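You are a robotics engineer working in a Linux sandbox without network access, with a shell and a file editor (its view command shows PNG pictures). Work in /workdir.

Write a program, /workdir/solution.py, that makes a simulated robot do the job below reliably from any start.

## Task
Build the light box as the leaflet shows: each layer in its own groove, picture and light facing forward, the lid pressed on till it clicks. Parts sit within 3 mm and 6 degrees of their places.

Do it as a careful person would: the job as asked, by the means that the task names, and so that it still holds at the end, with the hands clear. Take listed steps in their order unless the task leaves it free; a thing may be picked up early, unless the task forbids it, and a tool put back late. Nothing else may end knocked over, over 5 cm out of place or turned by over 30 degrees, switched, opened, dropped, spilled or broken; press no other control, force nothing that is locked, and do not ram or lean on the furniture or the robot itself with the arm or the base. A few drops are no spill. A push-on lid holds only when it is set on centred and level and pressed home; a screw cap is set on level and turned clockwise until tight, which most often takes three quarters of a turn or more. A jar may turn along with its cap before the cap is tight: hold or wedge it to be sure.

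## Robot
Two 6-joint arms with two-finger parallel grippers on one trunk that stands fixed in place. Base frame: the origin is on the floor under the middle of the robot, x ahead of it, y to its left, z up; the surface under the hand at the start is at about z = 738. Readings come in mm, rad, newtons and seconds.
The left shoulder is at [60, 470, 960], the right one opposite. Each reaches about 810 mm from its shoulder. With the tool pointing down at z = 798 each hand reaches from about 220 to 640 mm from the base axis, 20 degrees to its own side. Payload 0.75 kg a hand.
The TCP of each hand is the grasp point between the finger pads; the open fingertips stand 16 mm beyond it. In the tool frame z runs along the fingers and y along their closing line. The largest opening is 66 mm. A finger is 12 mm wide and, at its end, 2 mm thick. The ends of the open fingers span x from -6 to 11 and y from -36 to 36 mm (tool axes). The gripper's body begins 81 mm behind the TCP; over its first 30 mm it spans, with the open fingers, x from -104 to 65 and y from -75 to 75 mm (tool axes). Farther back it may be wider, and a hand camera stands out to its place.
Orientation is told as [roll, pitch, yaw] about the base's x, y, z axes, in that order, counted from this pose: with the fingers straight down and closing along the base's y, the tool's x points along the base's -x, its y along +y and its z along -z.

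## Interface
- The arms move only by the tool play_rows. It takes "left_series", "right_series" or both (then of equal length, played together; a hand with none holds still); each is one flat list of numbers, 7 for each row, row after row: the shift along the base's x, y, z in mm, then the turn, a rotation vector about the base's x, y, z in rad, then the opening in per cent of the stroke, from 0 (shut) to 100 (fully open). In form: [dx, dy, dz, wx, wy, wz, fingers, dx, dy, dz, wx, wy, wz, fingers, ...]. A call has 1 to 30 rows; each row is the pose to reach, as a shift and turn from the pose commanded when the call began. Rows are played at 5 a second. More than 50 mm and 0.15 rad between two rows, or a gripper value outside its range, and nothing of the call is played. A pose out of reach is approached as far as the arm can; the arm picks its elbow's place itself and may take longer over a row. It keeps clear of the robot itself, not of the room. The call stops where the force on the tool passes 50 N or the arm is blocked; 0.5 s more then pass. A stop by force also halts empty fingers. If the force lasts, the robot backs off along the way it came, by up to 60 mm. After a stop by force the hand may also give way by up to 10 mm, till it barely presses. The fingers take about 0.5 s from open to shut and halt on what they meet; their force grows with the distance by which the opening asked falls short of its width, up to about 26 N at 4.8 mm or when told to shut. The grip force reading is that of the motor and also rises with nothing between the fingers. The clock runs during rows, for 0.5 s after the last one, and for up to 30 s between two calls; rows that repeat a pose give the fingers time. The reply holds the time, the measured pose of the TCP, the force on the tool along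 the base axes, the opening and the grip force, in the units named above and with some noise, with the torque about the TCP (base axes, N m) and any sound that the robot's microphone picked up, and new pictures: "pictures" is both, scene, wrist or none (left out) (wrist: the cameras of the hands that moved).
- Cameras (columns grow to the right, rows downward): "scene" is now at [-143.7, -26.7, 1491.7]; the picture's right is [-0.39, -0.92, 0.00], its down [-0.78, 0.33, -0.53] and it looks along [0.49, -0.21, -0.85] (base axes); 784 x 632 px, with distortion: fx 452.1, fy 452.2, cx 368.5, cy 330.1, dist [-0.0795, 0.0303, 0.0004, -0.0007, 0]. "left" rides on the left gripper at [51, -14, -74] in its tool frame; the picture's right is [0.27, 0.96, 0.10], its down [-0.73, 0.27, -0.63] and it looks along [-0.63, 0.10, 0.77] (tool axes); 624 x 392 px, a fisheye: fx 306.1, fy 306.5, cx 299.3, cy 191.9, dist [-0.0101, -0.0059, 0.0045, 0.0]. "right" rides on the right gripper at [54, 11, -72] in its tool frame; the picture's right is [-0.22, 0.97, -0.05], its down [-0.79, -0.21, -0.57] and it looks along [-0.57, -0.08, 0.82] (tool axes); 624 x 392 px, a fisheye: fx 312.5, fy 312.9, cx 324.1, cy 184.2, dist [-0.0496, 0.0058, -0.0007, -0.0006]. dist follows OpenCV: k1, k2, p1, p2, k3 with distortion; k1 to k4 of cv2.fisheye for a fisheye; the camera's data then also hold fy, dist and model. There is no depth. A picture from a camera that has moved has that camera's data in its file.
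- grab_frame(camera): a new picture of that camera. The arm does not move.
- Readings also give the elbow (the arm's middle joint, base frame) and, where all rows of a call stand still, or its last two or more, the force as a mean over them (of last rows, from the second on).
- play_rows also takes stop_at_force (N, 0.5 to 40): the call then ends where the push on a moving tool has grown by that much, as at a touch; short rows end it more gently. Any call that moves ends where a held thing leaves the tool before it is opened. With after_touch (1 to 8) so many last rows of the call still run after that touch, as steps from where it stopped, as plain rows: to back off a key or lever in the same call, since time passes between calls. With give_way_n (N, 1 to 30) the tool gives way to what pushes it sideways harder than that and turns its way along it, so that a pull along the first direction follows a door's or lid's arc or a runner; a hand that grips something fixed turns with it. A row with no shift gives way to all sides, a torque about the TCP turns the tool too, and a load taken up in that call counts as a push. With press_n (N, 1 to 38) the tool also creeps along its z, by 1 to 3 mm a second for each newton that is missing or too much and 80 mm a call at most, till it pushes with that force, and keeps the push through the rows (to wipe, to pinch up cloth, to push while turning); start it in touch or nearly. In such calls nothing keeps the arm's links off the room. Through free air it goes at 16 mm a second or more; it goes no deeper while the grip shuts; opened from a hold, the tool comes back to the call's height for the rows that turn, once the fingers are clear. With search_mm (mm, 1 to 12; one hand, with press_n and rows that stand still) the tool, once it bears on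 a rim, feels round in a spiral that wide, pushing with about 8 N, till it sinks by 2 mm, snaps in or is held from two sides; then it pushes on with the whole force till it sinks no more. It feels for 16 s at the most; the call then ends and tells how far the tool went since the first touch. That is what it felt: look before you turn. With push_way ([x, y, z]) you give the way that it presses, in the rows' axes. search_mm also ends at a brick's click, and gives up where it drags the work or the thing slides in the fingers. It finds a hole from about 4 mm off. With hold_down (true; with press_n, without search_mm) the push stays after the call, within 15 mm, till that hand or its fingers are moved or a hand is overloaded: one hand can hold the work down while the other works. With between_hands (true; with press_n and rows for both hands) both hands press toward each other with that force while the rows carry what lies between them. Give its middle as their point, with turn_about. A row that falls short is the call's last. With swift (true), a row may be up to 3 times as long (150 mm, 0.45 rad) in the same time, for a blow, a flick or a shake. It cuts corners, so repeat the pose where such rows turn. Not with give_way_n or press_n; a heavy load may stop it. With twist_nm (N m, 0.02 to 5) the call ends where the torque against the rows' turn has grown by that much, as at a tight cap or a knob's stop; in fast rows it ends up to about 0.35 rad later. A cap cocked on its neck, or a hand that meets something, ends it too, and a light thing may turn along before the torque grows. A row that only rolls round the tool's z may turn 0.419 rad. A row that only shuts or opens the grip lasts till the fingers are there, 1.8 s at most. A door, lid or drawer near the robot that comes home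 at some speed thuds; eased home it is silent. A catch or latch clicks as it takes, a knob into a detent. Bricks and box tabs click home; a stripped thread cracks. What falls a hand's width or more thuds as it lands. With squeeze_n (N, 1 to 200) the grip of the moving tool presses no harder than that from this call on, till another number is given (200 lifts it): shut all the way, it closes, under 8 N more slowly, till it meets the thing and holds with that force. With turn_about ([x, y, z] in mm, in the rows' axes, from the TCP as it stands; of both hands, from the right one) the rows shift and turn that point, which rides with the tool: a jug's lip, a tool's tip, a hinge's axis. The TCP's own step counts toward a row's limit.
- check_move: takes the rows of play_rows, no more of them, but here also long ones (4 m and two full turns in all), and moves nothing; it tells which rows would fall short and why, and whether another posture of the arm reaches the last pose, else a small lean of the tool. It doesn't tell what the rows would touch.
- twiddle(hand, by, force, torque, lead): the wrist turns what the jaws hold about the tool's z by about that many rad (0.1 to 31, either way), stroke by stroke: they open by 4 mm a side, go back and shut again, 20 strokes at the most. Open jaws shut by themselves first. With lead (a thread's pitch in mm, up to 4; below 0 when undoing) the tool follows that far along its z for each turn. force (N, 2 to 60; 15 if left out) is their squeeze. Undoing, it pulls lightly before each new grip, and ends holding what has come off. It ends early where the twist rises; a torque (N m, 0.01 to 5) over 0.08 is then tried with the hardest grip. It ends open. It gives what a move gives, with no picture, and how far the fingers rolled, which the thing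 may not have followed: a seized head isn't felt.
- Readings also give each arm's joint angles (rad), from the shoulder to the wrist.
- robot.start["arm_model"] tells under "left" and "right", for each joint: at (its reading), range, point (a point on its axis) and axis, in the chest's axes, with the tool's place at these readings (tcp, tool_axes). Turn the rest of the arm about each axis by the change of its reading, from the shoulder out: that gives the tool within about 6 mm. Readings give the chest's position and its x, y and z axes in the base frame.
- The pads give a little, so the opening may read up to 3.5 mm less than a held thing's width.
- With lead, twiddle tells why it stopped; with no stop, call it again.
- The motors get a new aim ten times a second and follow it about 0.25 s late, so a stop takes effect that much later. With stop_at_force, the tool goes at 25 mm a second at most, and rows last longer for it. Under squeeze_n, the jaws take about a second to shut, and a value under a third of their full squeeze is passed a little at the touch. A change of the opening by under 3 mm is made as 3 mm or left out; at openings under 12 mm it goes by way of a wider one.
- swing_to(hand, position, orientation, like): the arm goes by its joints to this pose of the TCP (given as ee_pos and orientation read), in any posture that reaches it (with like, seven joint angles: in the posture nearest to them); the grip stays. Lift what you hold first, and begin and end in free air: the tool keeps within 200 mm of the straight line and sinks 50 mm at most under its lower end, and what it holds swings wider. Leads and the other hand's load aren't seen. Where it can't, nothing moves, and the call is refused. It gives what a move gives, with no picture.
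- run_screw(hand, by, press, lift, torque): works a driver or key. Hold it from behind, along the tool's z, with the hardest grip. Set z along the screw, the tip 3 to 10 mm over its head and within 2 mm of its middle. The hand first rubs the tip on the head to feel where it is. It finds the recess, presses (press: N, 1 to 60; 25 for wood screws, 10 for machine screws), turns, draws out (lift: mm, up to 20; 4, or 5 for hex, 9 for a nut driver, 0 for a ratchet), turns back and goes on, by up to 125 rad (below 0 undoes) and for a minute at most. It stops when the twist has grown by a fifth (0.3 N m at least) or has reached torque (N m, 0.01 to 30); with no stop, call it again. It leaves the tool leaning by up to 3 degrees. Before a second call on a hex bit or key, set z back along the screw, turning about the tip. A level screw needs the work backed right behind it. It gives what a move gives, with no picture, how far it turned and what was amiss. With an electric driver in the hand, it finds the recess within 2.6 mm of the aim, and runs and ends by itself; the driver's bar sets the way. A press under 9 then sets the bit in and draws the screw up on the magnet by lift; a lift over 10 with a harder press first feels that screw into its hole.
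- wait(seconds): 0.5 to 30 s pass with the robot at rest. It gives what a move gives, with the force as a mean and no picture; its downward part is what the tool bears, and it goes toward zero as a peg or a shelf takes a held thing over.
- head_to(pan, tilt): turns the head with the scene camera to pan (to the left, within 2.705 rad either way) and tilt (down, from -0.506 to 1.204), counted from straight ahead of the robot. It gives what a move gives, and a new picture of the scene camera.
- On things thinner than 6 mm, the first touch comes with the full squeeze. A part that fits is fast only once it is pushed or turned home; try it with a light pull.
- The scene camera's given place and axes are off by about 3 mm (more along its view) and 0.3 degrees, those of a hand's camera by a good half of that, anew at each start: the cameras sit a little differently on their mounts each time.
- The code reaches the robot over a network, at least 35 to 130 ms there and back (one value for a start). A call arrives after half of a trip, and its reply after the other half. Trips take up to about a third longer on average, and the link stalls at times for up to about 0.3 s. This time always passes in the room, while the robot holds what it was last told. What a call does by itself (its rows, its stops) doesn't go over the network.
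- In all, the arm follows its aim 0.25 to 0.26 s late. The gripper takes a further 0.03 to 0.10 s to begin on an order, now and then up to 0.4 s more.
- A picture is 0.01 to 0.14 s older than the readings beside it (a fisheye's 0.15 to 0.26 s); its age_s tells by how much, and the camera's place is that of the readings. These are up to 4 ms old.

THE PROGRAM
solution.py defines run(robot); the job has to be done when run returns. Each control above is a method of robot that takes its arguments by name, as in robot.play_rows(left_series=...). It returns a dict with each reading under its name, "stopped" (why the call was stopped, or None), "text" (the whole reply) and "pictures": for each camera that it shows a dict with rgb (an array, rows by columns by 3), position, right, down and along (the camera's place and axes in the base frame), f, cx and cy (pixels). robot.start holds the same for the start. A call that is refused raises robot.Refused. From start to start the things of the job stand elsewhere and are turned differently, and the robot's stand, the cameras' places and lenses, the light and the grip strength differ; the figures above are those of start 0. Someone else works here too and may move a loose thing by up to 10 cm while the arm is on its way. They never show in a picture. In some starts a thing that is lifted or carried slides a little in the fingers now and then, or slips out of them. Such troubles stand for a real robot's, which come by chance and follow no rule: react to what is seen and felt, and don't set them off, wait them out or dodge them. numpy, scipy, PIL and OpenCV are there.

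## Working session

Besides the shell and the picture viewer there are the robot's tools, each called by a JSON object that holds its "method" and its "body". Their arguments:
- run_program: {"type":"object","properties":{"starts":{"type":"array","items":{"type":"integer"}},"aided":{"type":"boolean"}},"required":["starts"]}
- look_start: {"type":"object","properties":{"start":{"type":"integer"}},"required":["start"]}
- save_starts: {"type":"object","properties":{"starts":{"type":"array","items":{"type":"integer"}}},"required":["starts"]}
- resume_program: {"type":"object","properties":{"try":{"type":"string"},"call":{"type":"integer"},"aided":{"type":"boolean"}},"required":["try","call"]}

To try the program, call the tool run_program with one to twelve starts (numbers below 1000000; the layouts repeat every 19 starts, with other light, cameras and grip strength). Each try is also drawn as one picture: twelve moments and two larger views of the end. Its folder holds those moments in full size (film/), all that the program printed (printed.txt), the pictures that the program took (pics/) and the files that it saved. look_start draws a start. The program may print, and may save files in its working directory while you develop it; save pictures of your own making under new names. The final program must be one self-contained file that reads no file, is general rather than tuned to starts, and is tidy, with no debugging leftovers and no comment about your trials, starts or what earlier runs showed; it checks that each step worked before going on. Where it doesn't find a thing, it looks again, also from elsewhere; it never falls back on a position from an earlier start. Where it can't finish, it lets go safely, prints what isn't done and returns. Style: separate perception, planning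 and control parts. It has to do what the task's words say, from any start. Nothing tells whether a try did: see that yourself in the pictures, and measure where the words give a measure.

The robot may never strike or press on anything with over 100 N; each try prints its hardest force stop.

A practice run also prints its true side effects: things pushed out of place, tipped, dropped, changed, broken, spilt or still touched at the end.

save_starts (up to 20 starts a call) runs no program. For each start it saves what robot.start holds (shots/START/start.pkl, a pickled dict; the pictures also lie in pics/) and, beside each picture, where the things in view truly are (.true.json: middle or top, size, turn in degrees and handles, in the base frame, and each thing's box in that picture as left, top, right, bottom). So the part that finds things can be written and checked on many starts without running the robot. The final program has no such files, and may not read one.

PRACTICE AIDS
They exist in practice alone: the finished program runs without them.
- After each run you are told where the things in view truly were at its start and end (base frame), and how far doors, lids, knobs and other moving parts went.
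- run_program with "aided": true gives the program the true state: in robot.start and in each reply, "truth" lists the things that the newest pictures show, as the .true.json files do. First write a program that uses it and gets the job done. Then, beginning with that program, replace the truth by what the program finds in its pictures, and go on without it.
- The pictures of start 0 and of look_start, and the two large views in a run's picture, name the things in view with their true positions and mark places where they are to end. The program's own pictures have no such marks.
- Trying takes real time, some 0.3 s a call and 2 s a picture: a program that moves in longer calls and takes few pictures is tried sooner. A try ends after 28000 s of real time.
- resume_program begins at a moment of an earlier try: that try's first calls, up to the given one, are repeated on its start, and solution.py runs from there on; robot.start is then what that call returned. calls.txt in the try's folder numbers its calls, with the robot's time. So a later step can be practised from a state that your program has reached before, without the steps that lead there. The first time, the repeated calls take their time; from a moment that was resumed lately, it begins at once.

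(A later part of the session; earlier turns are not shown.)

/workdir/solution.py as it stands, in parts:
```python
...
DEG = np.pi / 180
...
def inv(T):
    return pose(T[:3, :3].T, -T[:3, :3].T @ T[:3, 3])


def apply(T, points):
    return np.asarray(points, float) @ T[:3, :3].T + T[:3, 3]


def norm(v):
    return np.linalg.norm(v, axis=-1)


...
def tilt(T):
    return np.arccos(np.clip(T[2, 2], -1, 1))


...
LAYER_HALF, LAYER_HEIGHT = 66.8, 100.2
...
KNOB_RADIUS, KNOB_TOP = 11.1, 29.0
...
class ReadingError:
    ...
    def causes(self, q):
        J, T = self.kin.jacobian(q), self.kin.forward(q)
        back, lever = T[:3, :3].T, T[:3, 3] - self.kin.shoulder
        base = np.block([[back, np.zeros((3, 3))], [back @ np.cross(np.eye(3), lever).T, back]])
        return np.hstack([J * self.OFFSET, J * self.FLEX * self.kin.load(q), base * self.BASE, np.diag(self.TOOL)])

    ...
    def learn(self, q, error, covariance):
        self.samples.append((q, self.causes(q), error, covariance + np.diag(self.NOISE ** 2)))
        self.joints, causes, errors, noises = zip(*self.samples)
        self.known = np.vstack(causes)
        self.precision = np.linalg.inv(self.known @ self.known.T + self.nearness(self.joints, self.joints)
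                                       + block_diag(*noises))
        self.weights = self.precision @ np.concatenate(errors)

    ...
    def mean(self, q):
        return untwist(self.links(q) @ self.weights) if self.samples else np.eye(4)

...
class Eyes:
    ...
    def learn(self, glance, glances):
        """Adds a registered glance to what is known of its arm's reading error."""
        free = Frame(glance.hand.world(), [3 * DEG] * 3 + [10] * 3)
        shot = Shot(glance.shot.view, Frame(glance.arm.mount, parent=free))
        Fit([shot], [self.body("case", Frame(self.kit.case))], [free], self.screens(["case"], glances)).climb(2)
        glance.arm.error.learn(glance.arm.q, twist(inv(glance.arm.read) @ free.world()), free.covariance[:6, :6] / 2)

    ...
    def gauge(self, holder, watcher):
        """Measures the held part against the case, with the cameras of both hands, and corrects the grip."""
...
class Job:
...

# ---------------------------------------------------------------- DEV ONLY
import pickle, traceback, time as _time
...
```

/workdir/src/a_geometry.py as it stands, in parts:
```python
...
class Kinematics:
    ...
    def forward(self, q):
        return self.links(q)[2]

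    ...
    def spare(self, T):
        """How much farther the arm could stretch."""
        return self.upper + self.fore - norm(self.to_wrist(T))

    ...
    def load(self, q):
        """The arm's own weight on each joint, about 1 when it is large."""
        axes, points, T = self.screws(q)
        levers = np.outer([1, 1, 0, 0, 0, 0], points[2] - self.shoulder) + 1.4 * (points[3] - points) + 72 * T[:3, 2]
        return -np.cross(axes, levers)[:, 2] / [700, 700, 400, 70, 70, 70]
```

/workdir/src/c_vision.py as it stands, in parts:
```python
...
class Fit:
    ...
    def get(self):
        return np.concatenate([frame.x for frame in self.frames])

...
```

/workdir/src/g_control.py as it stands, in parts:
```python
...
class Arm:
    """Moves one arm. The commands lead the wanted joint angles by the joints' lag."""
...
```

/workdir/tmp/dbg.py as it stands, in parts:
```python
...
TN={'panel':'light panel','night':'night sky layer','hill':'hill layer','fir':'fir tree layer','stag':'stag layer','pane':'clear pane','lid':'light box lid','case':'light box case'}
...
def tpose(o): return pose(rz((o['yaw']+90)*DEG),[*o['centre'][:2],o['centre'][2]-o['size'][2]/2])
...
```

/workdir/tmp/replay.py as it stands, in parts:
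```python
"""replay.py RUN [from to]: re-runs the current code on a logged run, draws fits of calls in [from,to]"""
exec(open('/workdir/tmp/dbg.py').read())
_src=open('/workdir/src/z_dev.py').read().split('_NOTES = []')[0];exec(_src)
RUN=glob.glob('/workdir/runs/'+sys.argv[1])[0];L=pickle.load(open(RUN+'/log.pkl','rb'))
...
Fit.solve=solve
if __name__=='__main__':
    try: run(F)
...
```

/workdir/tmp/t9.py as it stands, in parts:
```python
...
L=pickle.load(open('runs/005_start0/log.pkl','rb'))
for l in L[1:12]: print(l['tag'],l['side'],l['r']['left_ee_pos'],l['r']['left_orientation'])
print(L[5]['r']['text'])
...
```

```bash
cd /workdir; for s in 2 13 8 14 18 32; do echo == $s; cut -c1-200 runs/011_start$s/notes.txt; done
```

```text
== 2
#15 plan hill R(y-48 z99 l-56^ s-8)
#27 drawn 0.7 [-0.3  0.4 11.5] [-4.7 -1.  -7.5] 2.0
#28 drawn 0.7 [ 0.3  0.6 25. ] [-3.1  0.  -7.1] 2.0
#40 miss 110 [ 0.9 -0.1  0.3 -0.   1.6  1. ]
#41 play_rows stopped in row 6 (right hand): the force on the tool changed by as much as was asked; the commanded pose now lies on the row's line, as far along as the tool got
#45 miss 88 [ 0.7 -0.2 -0.3  5.4  0.7 17.1]
#45 TROUBLE hill row 1 steps farther than a row can; nothing moved
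#45 plan hill R(y-46 z99 l-56^)
#45 TROUBLE hill row 1 steps farther than a row can; nothing moved
#45 plan hill R(y-46 z99 l-56^)
#45 TROUBLE hill row 1 steps farther than a row can; nothing moved
#45 plan hill R(y-46 z99 l-56^)
#45 TROUBLE hill row 1 steps farther than a row can; nothing moved
== 13
#14 plan hill R(y-25 z106 l-30^ s-32)L(y25 z101 l56^)
#17 TROUBLE hill a place is out of reach
#25 plan hill R(y-25 z107 l-20^ s-32)L(y25 z101 l56^)
#28 TROUBLE hill a place is out of reach
#35 plan hill R(y-25 z107 l-20^ s-32)L(y25 z101 l56^)
#38 TROUBLE hill a place is out of reach
#45 plan hill R(y-25 z107 l-20^ s-32)L(y25 z101 l56^)
#48 TROUBLE hill a place is out of reach
== 8
#14 plan hill R(y-48 z98 l-48^ s-4)
#17 TROUBLE hill a place is out of reach
#25 plan hill R(y-25 z98 l-48^ s-8)
#36 drawn 0.7 [ 1.4  0.3 12.7] [-3.4 -0.6 -8. ] 1.8
#37 drawn 0.7 [ 1.   1.  27.7] [32.   6.7 -4.7] 1.8
#50 miss 107 [-2.   2.1 -1.  -2.2 -2.4 -8.6]
#56 miss 107 [-0.3 -2.6 -0.4  4.3 -0.9 -2.9]
#62 miss 107 [ 0.  -0.2  0.1  1.1  0.1  1.6]
#66 miss 85 [-0.1  0.5 -0.2  0.5  0.1 -0.3]
#67 release [ 0.   0.2 -0.1  0.2 -0.2 12.4]
#73 seated hill [-0.1 -0.   0.2  0.3 -0.5  0.8]
== 14
#14 plan hill R(y-25 z96 l-56^ s-8)
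#25 drawn 0.7 [ 0.1  0.3 14.3] [-2.6  0.1 -7. ] 1.8
#26 drawn 0.7 [ 0.5  0.3 29.4] [-1.2  1.8 -6.6] 1.8
#38 miss 107 [ 0.2  0.3  0.1 -0.9 -0.1 -1.3]
#43 miss 85 [-0.2  0.2 -0.2 -0.7 -0.1 -2.9]
#44 release [ 0.  -0.2  0.4 -0.   0.4 14.2]
#50 seated hill [-0.3  0.7  0.1 -1.4 -0.2  1.1]
== 18
#14 plan hill R(y0 z98 l-40^ s-8)
#25 drawn 0.7 [ 0.5  0.1 15. ] [-1.8  0.8 -6.7] 1.9
#26 drawn 0.7 [ 0.6  0.2 30.1] [-1.1  1.2 -7.6] 1.9
#28 TROUBLE hill a place is out of reach
#28 plan hill R(y-0 z98 l-40^)L(y48 z97 l48^)
#57 miss 106 [-0.1 -0.3  0.1  1.2 -0.3  2.4]
#61 miss 84 [-0.   1.   0.3  0.1 -0.   3.2]
#62 release [-0.2  0.2  0.1  0.2 -0.1 14.7]
#68 seated hill [ 0.2  0.1  0.1 -0.4  0.   0.8]
== 32
#14 plan hill R(y-25 z108 l-20^ s-37)L(y25 z102 l56^)
#26 drawn 0.7 [-4.7 -0.4  1.4] [-16.8  -6.6 -12.5] 5.5
#29 play_rows stopped in row 4 (right hand): the held thing left the tool; the commanded pose is now the measured one
#29 TROUBLE hill it has slipped out of the fingers
#37 plan hill R(y-25 z108 l-20^ s-27)L(y25 z102 l56^)
#47 play_rows stopped in row 1 (right hand): the force on the tool changed by as much as was asked; the commanded pose now lies on the row's line, as far along as the tool got
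#49 TROUBLE hill the fingers met something
#56 plan hill R(y-25 z108 l-20^ s-27)L(y25 z102 l56^)
#65 play_rows stopped in row 4 (right hand): the force on the tool changed by as much as was asked; the commanded pose now lies on the row's line, as far along as the tool got
#66 play_rows stopped in row 2 (right hand): the force on the tool changed by as much as was asked; the commanded pose now lies on the row's line, as far along as the tool got
#68 TROUBLE hill the fingers met something
#75 plan hill R(y-25 z108 l-20^ s-27)L(y25 z102 l56^)
#86 drawn 0.7 [-4.4 -0.5  2. ] [24.4 10.  -6.4] 3.0
#89 drawn 3 [-4.1  0.2  6.1] [31.9 12.4 -5.1] 3.0
#92 drawn -2 [-4.5 -0.6 17.8] [30.6 11.9 -1.7] 2.6
#93 play_rows stopped in row 4 (right hand): the held thing left the tool; the commanded pose is now the measured one
#93 TROUBLE hill it has slipped out of the fingers
```

```bash
cd /workdir && cat > tmp/lagtrace.py <<'E'
import sys
rn,side=sys.argv[1:3]
sys.argv=['x',rn,'100000','100000'];G={'__name__':'x','sys':sys};exec(open('/workdir/tmp/replay.py').read(),G)
np=G['np'];Arm=G['Arm'];_p=Arm.play
def play(s,path,opening=None,free=True,**o):
    r=_p(s,path,opening,free,**o)
    if s.side[0]==side:
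        W=s.kin.forward(path[-1]);print(G['F'].i,len(path),'FT'[not free],f'sp{s.kin.spare(W):.0f}',s.read[:3,3]-W[:3,3],((s.q-path[-1])*1e3).round(),(s.lag.amounts.reshape(3,6)[:,1:3].T*1e3).ravel(),'' if r else 'STOP')
    return r
Arm.play=play
try: G['run'](G['F'])
except G['Done']: pass
E
python3 tmp/lagtrace.py 011_start2 r; python3 tmp/lagtrace.py 011_start8 r;  python3 tmp/lagtrace.py 011_start32 r | head -12
```

```text
4 24 F sp224 [ 0.6 -0.2 -3.8] [  3.   4.   9.  -4. -11.   6.] [19.4 11.1  9.   8.1  4.3  2.3] 
13 40 F sp308 [-1.5 -0.4 -3.9] [ 0.  8.  5. -6.  7.  5.] [21.2  9.6  8.1  8.1  4.   2.3] 
DIVERGED at 16 play_rows play_rows
4 22 F sp224 [ 0.6 -1.  -2.4] [ 4.  4.  4. -9. -8.  9.] [19.2 10.8  8.9  7.8  4.5  2.4] 
12 30 F sp321 [-0.1 -0.2 -2.1] [-1.  9. -0. -1. 10. -5.] [20.4 10.   8.4  7.8  4.3  2.4] 
DIVERGED at 15 play_rows play_rows
4 7 F sp223 [ 0.6  1.2 -1.3] [ 3.  6. -1.  3.  4.  3.] [19.3 10.9  9.   8.1  4.3  2.3] 
12 30 F sp267 [-1.   0.4 -3.3] [ 5.  5.  4. 11.  0. -6.] [21.2 10.1  8.3  8.   4.2  2.3] 
DIVERGED at 15 play_rows play_rows
```

```bash
cd /workdir && python3 - <<'E'
s=open('tmp/replay.py').read()
s=s.replace("if __name__=='__main__':","_t=open(RUN+'/solution.py').read().split('\\nRESUME = ')\nif len(_t)>1: exec(_t[-1].split('\\n',1)[1])\nif __name__=='__main__':")
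open('tmp/replay.py','w').write(s)
E
python3 tmp/lagtrace.py 011_start2 r; python3 tmp/lagtrace.py 011_start8 r | tail -14;  python3 tmp/lagtrace.py 011_start32 r | head -12
```

```text
4 24 F sp224 [ 0.6 -0.2 -3.8] [  3.   4.   9.  -4. -11.   6.] [19.4 11.1  9.   8.1  4.3  2.3] 
13 40 F sp308 [-1.5 -0.4 -3.9] [ 0.  8.  5. -6.  7.  5.] [21.2  9.6  8.1  8.1  4.   2.3] 
18 57 F sp175 [-0.9 -1.   0.6] [-5. -2.  2. -3. 13. -2.] [20.4  9.4  8.3  8.6  4.2  2.5] 
21 10 F sp22 [0.4 0.6 1.9] [-0.  1. -5.  5.  2. -4.] [20.   9.4  8.6  8.4  4.1  2.3] 
24 4 F sp18 [ 1.1 -0.4  1.3] [ -1.  -6.   9.   3.  -9. -11.] [19.9  9.4  8.7  8.   3.8  2. ] 
25 6 T sp19 [-0.3  0.3  2.1] [-0. -3.  0.  2.  3. -4.] [19.9  9.4  8.7  8.   3.8  2. ] 
27 4 T sp18 [-0.5  0.2 -2.5] [ 1.  5. -2. -1.  1.  7.] [19.9  9.4  8.7  8.   3.8  2. ] 
28 4 T sp18 [ 0.1  0.3 -0.3] [ 1.  0. -1. -2. -2.  2.] [19.9  9.4  8.7  8.   3.8  2. ] 
30 6 F sp6 [-0.8  0.9  1.6] [  1. -13.  21.   3.  -9.  -7.] [19.6  9.4  8.8  7.8  3.8  2. ] 
32 14 F sp16 [ 1.  -0.2 -2.5] [-1.  7. -7. -4.  1.  2.] [20.1  9.4  8.6  7.9  3.6  1.7] 
38 3 F sp29 [0.2 0.4 0.1] [ 0.  0.  1.  3. -2. -2.] [20.1  9.4  8.7  7.8  3.7  1.8] 
41 6 T sp33 [ 3.7  0.1 18.9] [ -7. -12. -23.  19.  10.  13.] [20.1  9.4  8.7  7.8  3.7  1.8] STOP
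42 5 T sp33 [ 4.9  0.5 17.8] [ -7. -11. -20.  24.   2.  -4.] [20.1  9.4  8.7  7.8  3.7  1.8] 
34 6 T sp29 [-0.  -0.3  1.1] [-1. -0. -2.  1.  4. -2.] [20.  10.   9.   8.   5.   2.8] 
36 4 T sp27 [ 0.2 -0.2 -0.7] [ -0.   8. -15.  -6.  10.   7.] [20.  10.   9.   8.   5.   2.8] 
37 4 T sp26 [-0.4  0.5  1.5] [-0. -1. -1.  4.  4. -2.] [20.  10.   9.   8.   5.   2.8] 
39 5 F sp7 [-0.   0.2  0.7] [ 0. -0. -1. -0.  0.  0.] [19.9 10.   9.1  7.9  5.   2.8] 
41 10 F sp16 [-0.3  0.6  0.6] [ 1. -2.  3.  3. -3. -3.] [19.8 10.   9.1  7.7  5.   2.7] 
48 3 F sp30 [-0.1  0.7  4.7] [ 1. -8.  1.  2. -4.  0.] [18.7  9.9  8.3  7.6  5.1  2.9] 
52 3 F sp34 [-0.3 -0.3 -1.7] [-1.  2.  2.  2.  1. -5.] [18.9  9.9  8.5  7.6  5.   2.8] 
54 2 F sp36 [ 0.7 -0.8 -1.9] [-1. -1.  7.  1. -7. -3.] [19.1  9.9  8.3  7.6  4.9  2.7] 
58 2 F sp26 [-0.5 -0.5  0.4] [ 0. -2.  1. -4.  2.  1.] [19.1  9.9  8.4  7.8  5.   2.7] 
60 2 F sp28 [ 0.3 -0.2  2.2] [-1. -2. -3. -0.  2. -1.] [18.9 10.   8.6  7.7  5.1  2.9] 
63 6 T sp34 [ 0.3 -0.5  0.3] [-1. -1.  0. -1.  0. -0.] [18.9 10.   8.6  7.7  5.1  2.9] 
67 17 T sp46 [ 0.2 -0.5  0.3] [-1. -0.  0.  1.  1. -1.] [18.9 10.   8.6  7.7  5.1  2.9] 
69 3 T sp43 [ 0.3  0.2 -0.9] [-1.  6. -9.  0.  7. -3.] [18.9 10.   8.6  7.7  5.1  2.9] 
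71 3 F sp35 [-0.2 -0.1 -0.1] [-1.  0.  1.  4.  1. -6.] [18.9 10.   8.6  7.7  5.1  2.9] 
4 7 F sp223 [ 0.6  1.2 -1.3] [ 3.  6. -1.  3.  4.  3.] [19.3 10.9  9.   8.1  4.3  2.3] 
12 30 F sp267 [-1.   0.4 -3.3] [ 5.  5.  4. 11.  0. -6.] [21.2 10.1  8.3  8.   4.2  2.3] 
17 32 F sp117 [ 0.1  0.5 -2.7] [ 1.  6. -3. -3.  1.  1.] [22.9 10.1  7.7  8.   4.2  2.3] 
20 12 F sp15 [-1.1 -0.7  2.4] [  0. -17.  28.   1. -16.  -4.] [22.4 10.2  8.2  7.4  4.2  2.3] 
23 3 F sp29 [ 0.1 -0.5  2.1] [-2. -5.  5.  5. -3. -7.] [21.6 10.   7.6  7.4  4.2  2.3] 
24 6 T sp32 [0.6 1.8 4.2] [ 2. -2. -8.  1.  3.  1.] [21.6 10.   7.6  7.4  4.2  2.3] 
26 4 T sp29 [ -5.4  -0.6 -12.5] [ 1.  7. 17.  1.  7.  7.] [21.6 10.   7.6  7.4  4.2  2.3] 
28 2 T sp28 [-2.3 -0.   0.5] [-0. -4.  1.  2. 15. 10.] [21.6 10.   7.6  7.4  4.2  2.3] 
29 4 T sp26 [-0.4 -0.5  0.8] [-0. -1. -2. -4.  6.  5.] [21.6 10.   7.6  7.4  4.2  2.3] STOP
34 25 F sp223 [-0.1  0.2 -8.2] [  7.  -3.  30.  -8. -33.   9.] [21.6 10.5  7.3  8.2  4.   2.1] 
39 24 F sp127 [-0.2  0.6 -0.4] [  0.  -0.   6. -14. -12.  14.] [21.8 10.6  7.2  7.9  4.1  2.1] 
42 9 F sp9 [-0.9 -0.3  2. ] [  1. -16.  25.  -1. -13.   2.] [21.5 10.7  7.4  7.7  4.   2.1] Traceback (most recent call last):
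  File "/workdir/tmp/lagtrace.py", line 11, in <module>
    try: G['run'](G['F'])
         ~~~~~~~~^^^^^^^^
  File "/workdir/src/h_job.py", line 276, in run
    Job(robot).build()
    ~~~~~~~~~~~~~~~~^^
  File "<string>", line 3, in _build
  File "/workdir/src/h_job.py", line 260, in fit
    raise Trouble("%s: %s" % (name, reason))
x.Trouble: hill: it has slipped out of the fingers
```

```bash
cd /workdir && cat > tmp/rows.py <<'E'
import pickle,numpy as np,sys,glob
np.set_printoptions(precision=1,suppress=True,linewidth=200)
L=pickle.load(open(glob.glob('/workdir/runs/'+sys.argv[1])[0]+'/log.pkl','rb'))
for i in range(int(sys.argv[2]),int(sys.argv[3])+1):
    n,k,r=L[i]
    for s in('left','right'):
        if s+'_series' in k:
            R=np.reshape(k[s+'_series'],(-1,7));print(i,s[0],r['time'],r[s+'_ee_pos'],'F',r[s+'_wrist_force'],'w',r[s+'_grip_width']);print((R[:,:6]*[1,1,1,1e3,1e3,1e3]).T)
    if len(sys.argv)>4:
        for o in r.get('truth') or []:
            if sys.argv[4] in o['name']: print(i,o['name'],o['centre'],o['yaw'],o.get('tilt'))
E
python3 tmp/rows.py 011_start2 37 45 hill; python3 tmp/replay.py 011_start2 36 45 | cut -c1-150
```

```text
37 r 79.2 [505.1, 20.4, 973.4] F [25.8, 17.5, -0.2] w 2.0
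[[  -2.1   -2.6   -3.2]
 [   0.1    1.     1.9]
 [  23.8   18.7   13.7]
 [  31.1   33.5   35.8]
 [ -61.8  -84.3 -106.8]
 [  -6.   -14.4  -22.8]]
37 hill layer [494.0, 67.0, 915.0] -78.0 4
38 hill layer [494.0, 67.0, 916.0] -78.0 4
39 hill layer [494.0, 67.0, 916.0] -78.0 4
40 hill layer [494.0, 67.0, 916.0] -78.0 4
41 r 84.0 [508.6, 20.6, 969.7] F [-16.5, -10.4, -3.0] w 2.0
[[  2.    1.6   1.7   1.5   1.6   1.6]
 [  0.6   1.    0.9   1.3   1.3   1.3]
 [-33.5 -37.4 -41.3 -44.5 -48.3 -52.1]
 [-29.2 -32.6 -36.  -35.8 -38.7 -41.6]
 [ 34.8  33.9  33.   34.7  34.1  33.6]
 [ -2.7  -3.1  -4.2  -5.9  -7.1  -8.4]]
41 hill layer [496.0, 67.0, 912.0] -78.0 1
42 r 86.3 [509.8, 21.0, 968.6] F [9.8, 2.7, 15.7] w 2.0
[[ -1.4  -2.1  -2.8  -3.5  -4.2]
 [  0.8   0.8   0.8   0.8   0.8]
 [-21.1 -24.9 -28.7 -32.5 -36.3]
 [-24.3 -30.8 -37.3 -43.8 -50.4]
 [ 18.9  19.2  19.4  19.7  20. ]
 [  3.3   4.8   6.3   7.8   9.4]]
42 hill layer [497.0, 68.0, 912.0] -78.0 2
43 hill layer [497.0, 68.0, 912.0] -78.0 2
44 hill layer [497.0, 68.0, 912.0] -78.0 2
45 hill layer [497.0, 68.0, 912.0] -78.0 2
#36 register 0.93 n178 t0.1 [ 0.1  0.4 -0.1  0.7 -0.3  0.7] [ 0.   0.  -0.  -0.2 -0.  -0. ]
#36 register 0.99 n77 t0.0 [ 0.1 -0.2  0.  -1.1 -0.6 -0.8] [-0.  -0.  -0.   0.2  1.1  0. ]
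#36 gauge 0.87 n72 t0.0 [ 0.8 -0.4 -0.1 -1.2  0.4 -0.3]
#40 register 0.94 n171 t0.1 [ 0.  0. -0.  0.  0. -0.] [ 0.  0. -0. -0.  0. -0.]
#40 register 0.87 n95 t0.0 [ 0.   0.1 -0.  -0.  -0.  -0.2] [-0.   0.  -0.1  0.1  0.1 -0. ]
#40 gauge 0.87 n88 t0.0 [-1.7 -0.7 -1.9 -2.6  0.3  0.6]
#40 miss 110 [ 0.9 -0.1  0.3 -0.   1.6  1. ]
#45 register 0.93 n169 t0.1 [ 0.  -0.   0.1 -0.1 -0.  -0. ] [-0.1  0.  -0.  -0.2 -0.4  0. ]
#45 register 0.93 n87 t0.0 [-0.   0.1 -0.  -0.1 -0.1 -0.1] [-0.   0.  -0.   0.6  0.1 -0. ]
#45 gauge 0.84 n91 t0.0 [-0.4 -1.9 -0.2 -1.  -0.3  0.9]
#45 miss 88 [ 0.7 -0.2 -0.3  5.4  0.7 17.1]
```

View /workdir/tmp/a.png

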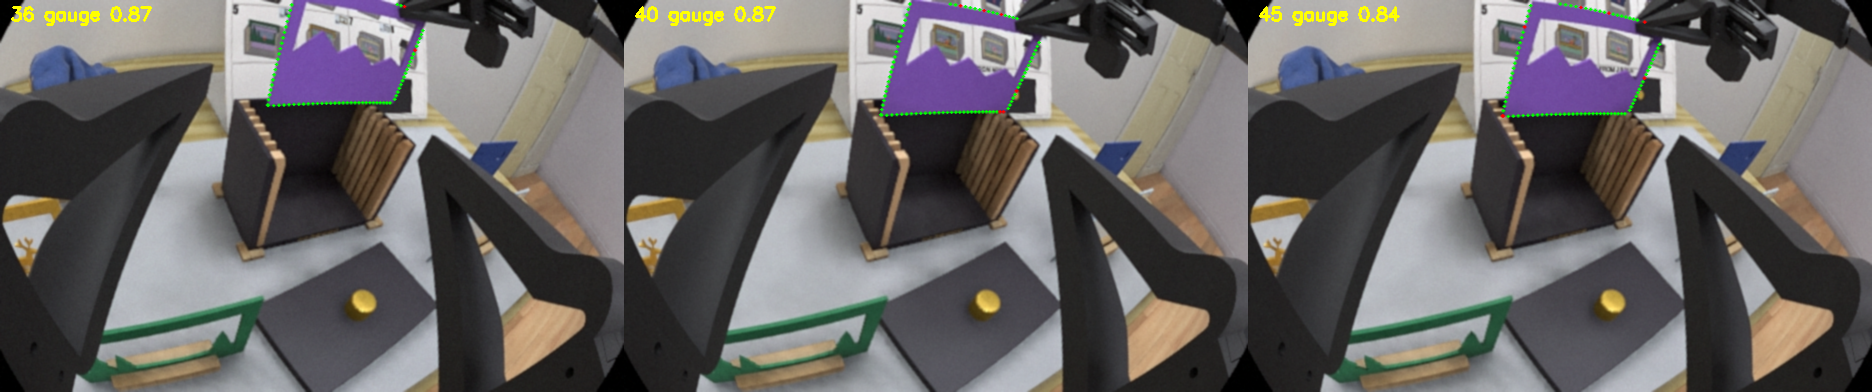

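```bash
cd /workdir && cat > tmp/snap.py <<'E'
"""snap.py RUN...: replays each run with ITS OWN code and saves the state before each gauge/sight/inspect"""
import sys,glob,pickle,copy,os
for rn in [r for a in sys.argv[1:] for r in sorted(glob.glob('/workdir/runs/'+a))]:
    if os.path.exists(rn+'/snaps.pkl'): continue
    own=open(rn+'/solution.py').read().split('# ---------------------------------------------------------------- DEV ONLY')[0]
    src=open('/workdir/tmp/replay.py').read().replace("_src=open(","exec(OWN)\n_src=open(",1)
    sys.argv=['x',rn[14:],'100000','100000'];G={'__name__':'x','sys':sys,'OWN':own};exec(src,G)
    S=[]
    def wrap(name):
        f=getattr(G['Eyes'],name)
        def g(s,*a):
            for arm in s.arms:
                if name!='sight' or arm is a[0]: pass
            st=dict(kind=name,i=G['F'].i,kit=copy.deepcopy(s.kit.__dict__),
                arms=[dict({k:copy.deepcopy(v) for k,v in arm.__dict__.items() if k not in('robot','kin','error','lag')},samples=[(q,e,c) for q,_,e,c in arm.error.samples]) for arm in s.arms],
                args=[x.side if isinstance(x,G['Arm']) else x if not isinstance(x,list) else len(x) for x in a])
            S.append(st);r=f(s,*a);st['result']=r[0] if name=='sight' else r;st['end']=G['F'].i;return r
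        setattr(G['Eyes'],name,g)
    for n in('gauge','sight','inspect'): wrap(n)
    try: G['run'](G['F'])
    except BaseException as e: pass
    pickle.dump([s for s in S if 'end' in s],open(rn+'/snaps.pkl','wb'));print(rn[14:],len(S),G['F'].i,len(G['L']))
E
cat > tmp/snaplib.py <<'E'
exec(open('/workdir/tmp/dbg.py').read())
np.set_printoptions(precision=1)
def DEBUG(*a): pass
class Pics:
    class Refused(Exception): pass
    def __init__(s,L,st): s.start=L[0][2];s.part=L[st['i']+1:st['end']+1];s.last=[l[2] for l in L[:st['end']+1] if 'left_orientation' in l[2]][-1]
    def wait(s,**k): return s.last
    def grab_frame(s,camera): return next(l[2] for l in s.part if l[1].get('camera')==camera)
def snaps(pattern,kind):
    for rn in sorted(glob.glob('/workdir/runs/'+pattern)):
        if not glob.glob(rn+'/snaps.pkl'): continue
        L=pickle.load(open(rn+'/log.pkl','rb'))
        for st in pickle.load(open(rn+'/snaps.pkl','rb')):
            if st['kind']!=kind: continue
            def make(st=st):
                j=Job(Pics(L,st));j.kit.__dict__.update(st['kit'])
                for arm,a in zip(j.arms,st['arms']):
                    arm.__dict__.update({k:v for k,v in a.items() if k!='samples'})
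                    sm=a['samples'];N=np.diag(arm.error.NOISE**2)
                    arm.error.samples=[(q,arm.error.causes(q),e,c) for q,e,c in sm[:-1]]
                    if sm: arm.error.learn(sm[-1][0],sm[-1][1],sm[-1][2]-N)
                return j,[j.arms[x=='right'] if isinstance(x,str) and x in('left','right') else x for x in st['args']]
            T={}
            for l in L[:st['end']+1]:
                for o in l[2].get('truth') or []: T[o['name']]=o
            yield rn[14:].replace('_start','_'),st,make,T
E
(python3 tmp/snap.py '009*' '010_start[02]' '011_start1?' > tmp/o1.txt &  python3 tmp/snap.py '010_start1[36]' '011_start[283]*' > tmp/o2.txt; wait); cat tmp/o1.txt tmp/o2.txt | cut -c1-80
cat > tmp/tg.py <<'E'
exec(open('/workdir/tmp/snaplib.py').read())
E=[]
for rn,st,make,T in snaps(sys.argv[1],'gauge'):
    j,(h,w)=make();t0=time.time()
    try: P=j.eyes.gauge(h,w)
    except Trouble: P=None
    if P is None: print(rn,st['end'],h.held,'NONE');continue
    k=j.kit;C=tpose(T[TN['case']]);o=T[TN[h.held]];mid=Z*(KNOB_TOP if h.held=='lid' else LAYER_HEIGHT)*k.scale/2
    e=apply(inv(k.case)@P,mid)-apply(inv(C),o['centre']);g=h.grip;n=g[:3,0]*np.sign(g[1,0]);off=n@(g[:3,3]-Z*10)
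    dt=tilt(P)/DEG-o['tilt'];E.append([*e,dt])
    if len(sys.argv)>2 or norm(e)>2.2 or abs(dt)>1.3: print(rn,st['end'],h.side[0],h.held,'err',e,f'dtilt {dt:.1f}',*(() if h.held=='lid' else ('n',n[[0,2]]/DEG,f'off {off:.1f}')))
print(len(E),np.mean(E,0),np.std(E,0).round(2).tolist())
E
python3 tmp/tg.py '01[01]*' all | awk 'NR%1==0' | cut -c1-100
```

```text
009_start5 46 307 308
The light box is built.
010_start0 51 356 357
Not done: hill, fir, stag, pane, lid (hill: the right arm was stopped on its way
010_start2 16 121 122
011_start13 4 48 49
011_start14 6 50 51
011_start18 8 68 69
Not done: hill, fir, stag, pane, lid (hill: the right arm was stopped on its way
010_start13 24 183 184
The light box is built.
010_start16 59 395 396
011_start2 5 46 46
011_start32 8 93 94
011_start8 9 73 74
010_0 59 r panel err [ 0.8 -0.8 -0.6] dtilt -1.0 n [0.1 0.2] off -0.5
010_0 63 r panel err [ 1.1 -0.8 -1. ] dtilt -0.6 n [0.2 0. ] off -0.3
010_0 68 r panel err [-0.4 -0.   0.4] dtilt 0.3 n [0.2 0.4] off 0.5
010_0 72 r panel err [-0.1 -0.9 -1.4] dtilt 0.3 n [0.3 0.1] off 0.3
010_0 76 r panel err [0.  0.4 0. ] dtilt -0.3 n [0.3 0.1] off 0.4
010_0 82 r panel err [-0.2 -0.3  0.2] dtilt 0.2 n [0.3 0.2] off 0.7
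010_0 86 r panel err [-0.5  0.2  0.4] dtilt -0.5 n [0.1 0.3] off 0.7
010_0 113 r night err [-0.   0.6  0.3] dtilt 0.1 n [ 0.3 -0.1] off 0.3
010_0 117 r night err [ 0.1  0.5 -0.1] dtilt 0.2 n [ 0.2 -0.1] off 0.3
010_0 121 r night err [-0.3 -0.5  0.3] dtilt 0.2 n [ 0.4 -0.4] off -0.1
010_0 147 r hill err [-1.2  0.6  0.5] dtilt 1.3 n [-0.8  1.9] off 0.1
010_0 151 r hill err [-1.8  1.2  1.3] dtilt -0.1 n [-0.8  2.2] off -0.0
010_0 155 r hill err [-0.7  0.1  0.3] dtilt -0.2 n [-1.2  2.9] off 0.6
010_0 189 r fir err [-1.2  0.7  0.2] dtilt -0.0 n [0.  0.8] off -0.5
010_0 193 r fir err [-0.2  0.7 -0. ] dtilt -0.4 n [ 0.1 -0.1] off 0.0
010_0 199 r fir err [-0.5 -0.  -0.7] dtilt 0.3 n [0.1 0.1] off -0.1
010_0 205 r fir err [-0.1  0.4 -0.5] dtilt 0.1 n [0.2 0. ] off -0.1
010_0 209 r fir err [ 0.1 -0.3  0.4] dtilt -0.3 n [ 0.4 -0.4] off 0.0
010_0 243 r stag err [ 0.1  0.3 -0.8] dtilt 0.5 n [ 0.4 -0.2] off -0.3
010_0 247 r stag err [-0.   0.4 -0.6] dtilt 0.2 n [ 0.3 -0.2] off -0.1
010_0 251 r stag err [-0.6  0.6 -0.5] dtilt 0.1 n [ 0.3 -0.3] off -0.2
010_0 281 r pane err [-0.5  0.8 -0.2] dtilt -0.6 n [0.3 0.1] off -0.1
010_0 285 r pane err [-0.5  1.1 -0.8] dtilt 0.1 n [ 0.2 -0.1] off -0.4
010_0 289 r pane err [-0.1  1.3 -1. ] dtilt 0.1 n [ 0.2 -0.1] off -0.2
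010_0 333 r lid err [ 1.  -0.9 -1.1] dtilt 0.3
010_0 337 r lid err [ 0.5 -0.2 -2. ] dtilt 0.2
010_0 341 r lid err [ 0.8 -0.3 -1.8] dtilt -0.7
010_0 345 r lid err [ 1.5 -0.7 -2.7] dtilt 0.3
010_13 71 l panel err [ 0.  -0.   0.5] dtilt 0.8 n [-0.3  0.4] off 0.4
010_13 75 l panel err [ 0.9  0.3 -0.5] dtilt 0.3 n [-0.2  0.3] off -0.2
010_13 81 l panel err [ 0.4  0.6 -0.2] dtilt -0.6 n [-0.2  0.5] off 0.0
010_13 87 l panel err [ 0.7 -0.2 -0.4] dtilt 0.3 n [-0.1  0.4] off 0.2
010_13 93 l panel err [0.2 0.1 0.1] dtilt -0.5 n [-0.2  0.4] off -0.1
010_13 99 l panel err [0.4 0.4 0.3] dtilt -0.7 n [-0.2  0.4] off 0.1
010_13 105 l panel err [ 1.1 -0.4  0. ] dtilt 0.2 n [-0.2  0.4] off -0.0
010_13 109 l panel err [ 0.  -0.1  0.4] dtilt 0.2 n [-0.2  0.4] off -0.6
010_13 154 l night err [-0.7  0.1 -0.1] dtilt 0.0 n [-0.4  0.8] off 0.3
010_13 158 l night err [ 0.5  0.  -0.6] dtilt 0.2 n [-0.4  0.6] off -0.4
010_13 162 l night err [ 0.2 -0.5 -0.1] dtilt -0.3 n [-1.   1.2] off 0.4
010_16 117 r panel err [ 0.9  0.  -0.8] dtilt 0.2 n [-0.   0.1] off 0.9
010_16 121 r panel err [ 0.3 -0.7 -1.1] dtilt 0.2 n [-0.   0.1] off 0.7
010_16 127 r panel err [ 0.7 -1.1 -1. ] dtilt -0.3 n [-0.1  0.1] off 1.0
010_16 131 r panel err [ 0.  -0.5 -0.2] dtilt -0.4 n [ 0.3 -0.2] off 0.8
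010_16 157 r night err [-0.3 -0.2 -1. ] dtilt -0.3 n [ 0.4 -0.3] off 0.9
010_16 161 r night err [-0.1 -0.7 -0.8] dtilt 0.3 n [ 0.3 -0.3] off 0.7
010_16 165 r night err [-0.5 -0.1 -0.2] dtilt -0.2 n [ 0.8 -0.5] off 0.7
010_16 191 r hill err [-0.8 -0.9 -1.1] dtilt 0.8 n [-0.3  0.5] off 0.8
010_16 195 r hill err [-1.  -0.  -1.1] dtilt 0.9 n [-0.3  0.6] off 0.6
010_16 201 r hill err [-0.6 -0.  -0.9] dtilt 0.5 n [-0.4  0.7] off 0.6
010_16 205 r hill err [-1.1 -0.1  1.3] dtilt -0.4 n [-0.5  0.9] off 0.8
010_16 235 r fir err [-0.7 -0.2 -1.5] dtilt -0.1 n [-0.2  0.4] off 0.7
010_16 239 r fir err [-0.3 -0.4 -0.9] dtilt 0.3 n [ 0.4 -0.4] off 0.6
010_16 245 r fir err [-0.1 -0.  -1.3] dtilt 0.4 n [ 0.4 -0.5] off 0.3
010_16 249 r fir err [-0.5 -0.7 -1. ] dtilt 0.1 n [ 0.3 -0.3] off 0.5
010_16 293 r stag err [-0.7 -0.2 -1.6] dtilt -0.3 n [-0.  -1.2] off 0.3
010_16 297 r stag err [-0.6 -0.4 -1. ] dtilt 0.6 n [-0.1 -0.9] off 0.4
010_16 303 r stag err [ 0.1 -0.3 -1.7] dtilt 0.2 n [-0. -1.] off 0.4
010_16 307 r stag err [-0.4 -0.  -1.6] dtilt -0.1 n [ 0.3 -1.5] off 0.0
010_16 333 r pane err [-0.1  0.7 -1.2] dtilt 0.2 n [0.2 0.2] off 0.1
010_16 337 r pane err [-0.4  0.2 -1.6] dtilt 0.6 n [ 0.4 -0. ] off -0.1
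010_16 341 r pane err [-0.4 -0.3 -0.9] dtilt 0.2 n [0.4 0.1] off 0.4
010_16 368 r lid err [ 1.1 -1.6 -3. ] dtilt 0.2
010_16 372 r lid err [ 0.7 -1.5 -2. ] dtilt -0.5
010_16 376 r lid err [ 0.9 -1.5 -2.6] dtilt 0.0
010_16 380 r lid err [ 2.  -1.4 -2.4] dtilt 0.1
010_16 384 r lid err [ 2.1 -1.  -3.2] dtilt 0.5
010_2 35 l panel err [-0.   0.1  0.6] dtilt -0.5 n [-0.1  0. ] off 1.3
010_2 39 l panel err [-0.2  0.3  0.2] dtilt -0.4 n [0.  0.1] off 1.4
010_2 43 l panel err [-0.1  0.  -0.5] dtilt 0.3 n [-0.1  0. ] off 1.1
010_2 87 l night err [-0.  -0.1 -0.5] dtilt 0.1 n [0.2 0.5] off 1.0
010_2 91 l night err [-0.2 -0.5 -0.2] dtilt 0.1 n [0.1 0.6] off 1.2
010_2 95 l night err [-0.4 -0.2  0.4] dtilt 0.3 n [0.  0.7] off 1.4
011_14 34 r hill err [-0.3  0.6  0.2] dtilt 0.7 n [-0.4  1.1] off 1.2
011_14 38 r hill err [-0.9  0.5 -0.3] dtilt 0.4 n [-0.4  1. ] off 1.2
011_14 43 r hill err [-0.  -0.3 -0.8] dtilt 0.3 n [-0.4  0.8] off 1.4
011_18 53 l hill err [-0.1 -0.5  0.9] dtilt -0.3 n [-0.5  0.1] off -0.3
011_18 57 l hill err [-0.5  0.  -0.6] dtilt 0.3 n [-0.6  0.2] off -0.2
011_18 61 l hill err [-0.5  0.3  2.2] dtilt 0.0 n [ 0.2 -0.5] off -0.3
011_2 36 r hill err [-2.   1.7  2.8] dtilt 2.9 n [-2.7  2.8] off 1.7
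011_2 40 r hill err [-2.4  1.3  2.9] dtilt -3.1 n [-2.6  3. ] off 1.8
011_2 45 r hill err [-0.2  0.2  1. ] dtilt -1.3 n [-3.6  3.6] off 2.3
011_8 46 r hill err [ 1.8 -0.7 11.7] dtilt 0.0 n [-3.6  3.3] off 1.5
011_8 50 r hill err [ 0.4 -0.3 -0.9] dtilt -0.1 n [-5.9  4.3] off 2.8
011_8 56 r hill err [-0.3  0.  -0.2] dtilt -0.3 n [-3.7  2.5] off 1.0
011_8 62 r hill err [ 0.5 -0.4 -0.7] dtilt 0.2 n [-3.6  2.5] off 0.9
011_8 66 r hill err [ 0.4 -0.3 -0.6] dtilt 0.5 n [-3.8  2.7] off 1.5
86 [-0.1 -0.1 -0.3  0. ] [0.78, 0.64, 1.7, 0.62]
```

```bash
cd /workdir && python3 tmp/rows.py 011_start32 22 30 hill | grep -v '^ *\['; python3 tmp/rows.py 011_start32 82 93 hill | grep -v '^ *\['; python3 tmp/rows.py 011_start8 34 47 hill | grep -v '^ *\['; python3 tmp/replay.py 011_start32 14 22 | cut -c1-150
```

```text
22 r 46.5 [693.7, -175.2, 890.2] F [29.3, 10.6, -3.0] w 45.1
22 hill layer [692.0, -157.0, 806.0] -80.0 2
23 hill layer [692.0, -157.0, 806.0] -80.0 2
24 r 50.5 [694.1, -172.8, 868.8] F [5.5, 1.7, 5.3] w 45.1
24 hill layer [692.0, -157.0, 806.0] -80.0 2
25 r 51.8 [693.3, -172.7, 868.5] F [-19.3, -8.2, 6.3] w 7.0
25 hill layer [696.0, -156.0, 806.0] -80.0 9
26 r 53.1 [688.6, -173.0, 870.0] F [-16.8, -6.6, -12.5] w 5.5
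26 hill layer [694.0, -157.0, 806.0] -80.0 6
27 r 54.1 [688.5, -173.0, 869.9] F [20.1, 7.6, 2.0] w 5.2
27 hill layer [694.0, -157.0, 806.0] -80.0 6
28 r 55.0 [694.0, -172.0, 870.4] F [-28.4, -11.5, 2.4] w 5.9
28 hill layer [696.0, -156.0, 806.0] -80.0 8
29 r 57.0 [695.9, -172.4, 884.7] F [-11.1, -5.0, -2.4] w 0.0
29 hill layer [688.0, -158.0, 806.0] -80.0 3
30 l 63.6 [325.9, 635.5, 1042.4] F [2.1, 0.2, -8.8] w 65.9
    -52.6   -66.6   -80.1   -93.1  -105.2  -116.3]
    484.5   490.6   494.8   497.    497.5   496.3]
    108.9   104.5   100.3    96.4    92.8    89.9]
  -1271.1 -1345.  -1421.5 -1501.9 -1585.6 -1673.1]
     32.1    47.1    64.7    85.6   109.9   138. ]
   1940.   2013.4  2083.3  2150.   2212.3  2269.5]]
30 hill layer [688.0, -158.0, 806.0] -80.0 3
82 r 149.4 [688.2, -173.9, 892.6] F [-8.6, -4.2, 1.3] w 40.0
82 hill layer [689.0, -158.0, 806.0] -80.0 2
83 hill layer [689.0, -158.0, 806.0] -80.0 2
84 r 152.1 [692.1, -173.1, 871.9] F [-12.5, -3.8, 1.9] w 40.0
84 hill layer [689.0, -158.0, 806.0] -80.0 2
85 r 153.5 [692.1, -173.1, 871.6] F [-2.7, -2.1, 5.6] w 4.1
85 hill layer [694.0, -157.0, 806.0] -80.0 5
86 r 154.8 [687.7, -173.6, 873.6] F [24.4, 10.0, -6.4] w 3.0
86 hill layer [692.0, -157.0, 808.0] -80.0 4
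87 r 155.8 [687.0, -173.5, 873.0] F [26.5, 10.1, 3.9] w 3.0
87 hill layer [692.0, -157.0, 808.0] -80.0 5
88 r 156.7 [690.9, -172.6, 875.4] F [-29.2, -9.8, 1.0] w 3.3
88 hill layer [694.0, -156.0, 809.0] -80.0 6
89 r 158.1 [688.0, -172.9, 877.7] F [31.9, 12.4, -5.1] w 3.0
89 hill layer [692.0, -157.0, 811.0] -80.0 4
90 r 159.1 [686.5, -173.2, 880.1] F [-23.9, -9.5, -2.7] w 2.6
90 hill layer [692.0, -157.0, 814.0] -80.0 4
91 r 160.1 [690.7, -172.1, 881.2] F [5.2, 2.2, 9.9] w 2.6
91 hill layer [697.0, -156.0, 815.0] -80.0 8
92 r 161.3 [687.6, -173.7, 889.4] F [30.6, 11.9, -1.7] w 2.6
92 hill layer [694.0, -158.0, 823.0] -79.0 5
93 r 162.8 [688.2, -174.2, 897.8] F [18.5, 6.8, 2.7] w 0.0
93 hill layer [683.0, -156.0, 773.0] -83.0 103
34 r 77.5 [631.4, -206.4, 859.1] F [2.0, 1.3, 5.3] w 30.9
34 hill layer [631.0, -192.0, 804.0] -84.0 2
35 r 79.0 [631.8, -206.2, 858.0] F [10.5, 1.5, 4.7] w 1.8
35 hill layer [632.0, -192.0, 803.0] -84.0 3
36 r 80.5 [633.4, -205.8, 870.8] F [-3.4, -0.6, -8.0] w 1.8
36 hill layer [634.0, -191.0, 816.0] -85.0 5
37 r 81.9 [633.0, -205.0, 885.8] F [32.0, 6.7, -4.7] w 1.8
37 hill layer [635.0, -190.0, 831.0] -85.0 1
38 r 83.5 [634.4, -204.6, 984.2] F [-29.8, -6.4, -4.6] w 1.8
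38 hill layer [635.0, -191.0, 928.0] -85.0 1
39 hill layer [635.0, -191.0, 928.0] -85.0 1
40 r 87.4 [541.2, -37.4, 975.1] F [-24.8, -15.8, -3.6] w 1.8
40 hill layer [536.0, -25.0, 919.0] -84.0 6
41 hill layer [536.0, -25.0, 919.0] -84.0 6
42 l 95.2 [475.4, 242.0, 1000.6] F [1.1, -1.5, 4.0] w 66.0
    210.    211.    210.    206.9   201.7   194.4]
   -212.5  -238.7  -265.5  -292.8  -320.1  -347.6]
    -39.2   -41.7   -44.8   -48.6   -52.9   -57.9]
   1732.5  1802.9  1872.3  1941.2  2009.   2076.2]
    176.3   134.2    88.4    38.6   -15.1   -73.1]
  -1646.  -1715.9 -1784.7 -1853.  -1920.1 -1986.3]]
42 hill layer [537.0, -25.0, 919.0] -84.0 5
43 l 97.3 [393.6, 97.1, 959.9] F [1.7, -0.6, 3.9] w 66.0
43 hill layer [537.0, -25.0, 919.0] -84.0 5
44 hill layer [537.0, -25.0, 919.0] -84.0 5
45 hill layer [537.0, -25.0, 919.0] -84.0 5
46 hill layer [537.0, -25.0, 919.0] -84.0 5
47 r 100.4 [538.7, -33.5, 968.2] F [27.6, 15.4, 2.5] w 1.8
47 hill layer [540.0, -22.0, 912.0] -85.0 3
#14 register 0.91 n205 t1.2 [ -0.6  -1.4  -7.8 -12.7   1.    0.3] [ 0.  -0.   0.  -0.   0.1  0. ]
#14 register 0.91 n213 t1.2 [ 1.3  1.9 -1.2 -0.3  0.2  7.7] [-0.  -0.  -0.1 -0.5 -0.2  0. ]
#14 plan hill R(y-25 z108 l-20^ s-37)L(y25 z102 l56^)
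#18 sight 0.91 n61 t0.0 [ 0.1 -0.5 -1.1 -1.1  1.1 -0.2] [  0.7  -2.   -0.3 -10.8  -5.4   2.5]
#21 sight 0.95 n74 t0.0 [ 0.1 -0.6  2.  -0.8 -1.4  0.2] [ 1.5 -0.2 -0.   3.  -7.6  8. ]
```

View /workdir/tmp/a.png

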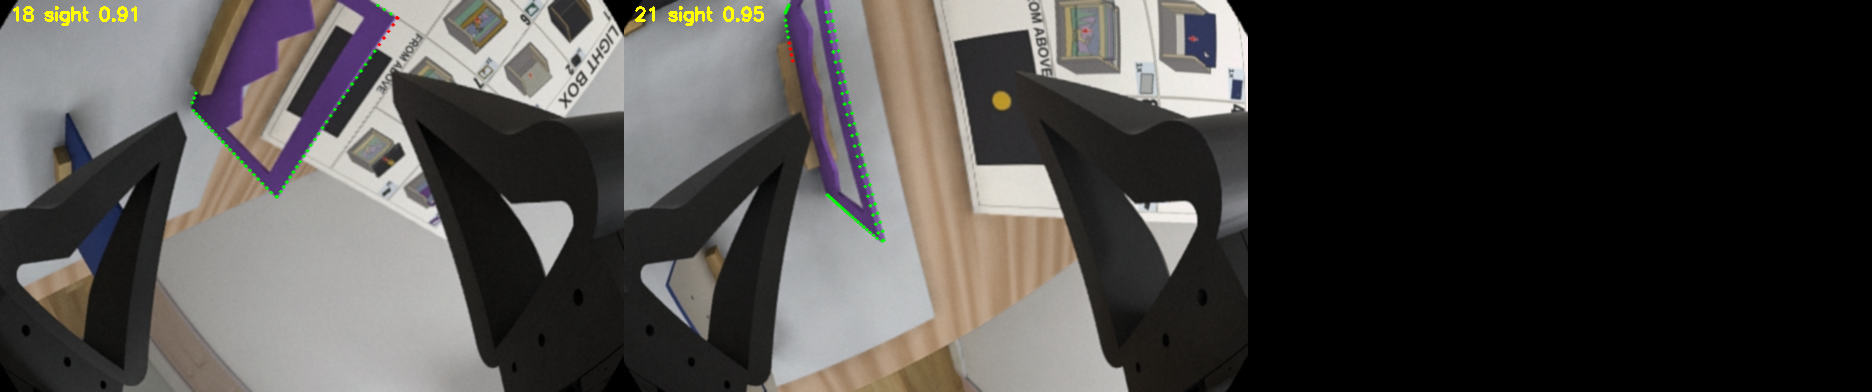

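```bash
cd /workdir && cat > tmp/depth.py <<'E'
exec(open('/workdir/tmp/snaplib.py').read())
last=None
for rn,st,make,T in snaps(sys.argv[1],'gauge'):
    j,(h,w)=make();key=(rn,h.held);s=j.kit.scale
    if h.held=='lid': continue
    f=lambda g:np.r_[(apply(inv(g),16*Z)-(0,0,LAYER_HEIGHT*s))[1:],np.arctan2(-inv(g)[1,2],-inv(g)[2,2])/DEG].round().astype(int)
    if key!=last: print();print(rn,st['end'],h.side[0],h.held,f(h.grip),end=':')
    else: print(f(h.grip),end='')
    last=key
E
python3 tmp/depth.py '0*'
```

```text
009_5 55 r panel [ -3 -12  10]:[ -4 -10  11][ -5 -10  10]
009_5 91 r night [  8 -12 -30]:[  9 -13 -30][ 10 -12 -30]
009_5 126 r hill [  8 -12 -30]:[  8 -13 -30][  9 -14 -29][  8 -13 -30]
009_5 175 r fir [  8 -12 -30]:[  8 -11 -30][  8 -11 -30]
009_5 217 r stag [-15 -13 -40]:[-14  -8 -40][-14  -8 -40]
009_5 251 r pane [  8 -12 -30]:[  7 -12 -30][  7 -12 -30]
010_0 59 r panel [ -8 -12  30]:[ -4 -10  26][-3 -9 27][-5 -5 25][-3 -2 25][-4 -4 25][-4 -4 25]
010_0 113 r night [  8 -12 -30]:[ 10 -19 -30][ 10 -19 -30]
010_0 147 r hill [  8 -12 -30]:[  8 -15 -29][  9 -16 -28]
010_0 189 r fir [  5 -12 -20]:[  3 -14 -19][  4 -14 -20][  4 -14 -19][  4 -14 -19]
010_0 243 r stag [  8 -12 -30]:[  8 -16 -30][  8 -16 -30]
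010_0 281 r pane [  8 -12 -30]:[  8 -12 -30][  8 -12 -30]
010_13 71 l panel [ 35 -12  56]:[ 33 -13  56][ 33 -13  56][ 33 -13  56][ 33 -12  56][ 33 -12  56][ 33 -13  56][ 33 -13  56]
010_13 154 l night [ 12 -12  56]:[ 11 -10  56][ 11 -10  56]
010_16 117 r panel [-13 -12 -48]:[-14 -14 -48][-13 -14 -48][-13 -14 -48]
010_16 157 r night [-13 -12 -48]:[-13 -12 -48][-13 -11 -48]
010_16 191 r hill [ 12 -12 -48]:[ 11 -11 -49][ 11 -11 -49][ 11 -11 -48]
010_16 235 r fir [-15 -13 -40]:[-16 -12 -39][-16 -12 -40][-16 -12 -40]
010_16 293 r stag [-17 -12 -30]:[-18 -15 -29][-18 -14 -29][-18 -14 -29]
010_16 333 r pane [ 10 -13 -40]:[  8 -11 -40][  9 -11 -40]
010_2 35 l panel [ -8 -12  30]:[ -8 -14  31][ -8 -14  31]
010_2 87 l night [ 17 -12  30]:[ 18 -14  31][ 18 -14  31]
011_14 34 r hill [-12 -12 -56]:[ -1  -8 -56][ -1  -8 -56]
011_18 53 l hill [ 36 -12  48]:[ 38 -18  49][ 37 -18  49]
011_2 36 r hill [-35 -12 -56]:[-34 -13 -55][-33 -14 -55]
011_8 46 r hill [-13 -12 -48]:[ -9  -7 -48][ -9   5 -51][ -9   5 -51][ -9   5 -51]
```

```bash
cd /workdir && python3 tmp/replay.py 011_start8 14 34 | cut -c1-150
```

```text
#14 register 0.92 n208 t1.1 [-3.2  0.2  2.3 -4.7 13.9  7.4] [-0.   0.   0.  -0.3  0.7  0. ]
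#14 register 0.89 n172 t1.1 [-2.5  2.1 -0.2  1.6 27.9 -0.1] [-0.  -0.  -0.3 -0.7  0.7  0. ]
#14 plan hill R(y-48 z98 l-48^ s-4)
#17 sight 0.99 n88 t0.0 [ 0.   1.3 -0.1  0.6 -1.1  0.2] [ 1.   0.5 -0.1  4.6 -6.4  5.3]
#17 TROUBLE hill a place is out of reach
#25 find_case 0.94 n79 t0.4 [ 0.   0.   1.8 -5.  -1.5  0. ]
#25 plan hill R(y-25 z98 l-48^ s-8)
#28 sight 0.93 n87 t0.0 [-0.1  1.3 -0.1 -0.5 -0.7  0.3] [ 0.4  0.5 -0.1  2.2 -5.2  4.5]
#31 register 0.96 n103 t0.5 [ 2.  -0.5 -0.  -0.3 -2.7  2.3] [ 0.  -0.  -0.4 -0.5  0.1 -0. ]
#31 sight 0.86 n84 t0.0 [-0.   0.7 -0.3 -0.4  0.6  0.1] [-0.8 -0.9  0.2 -6.1  1.3 -1.8]
```

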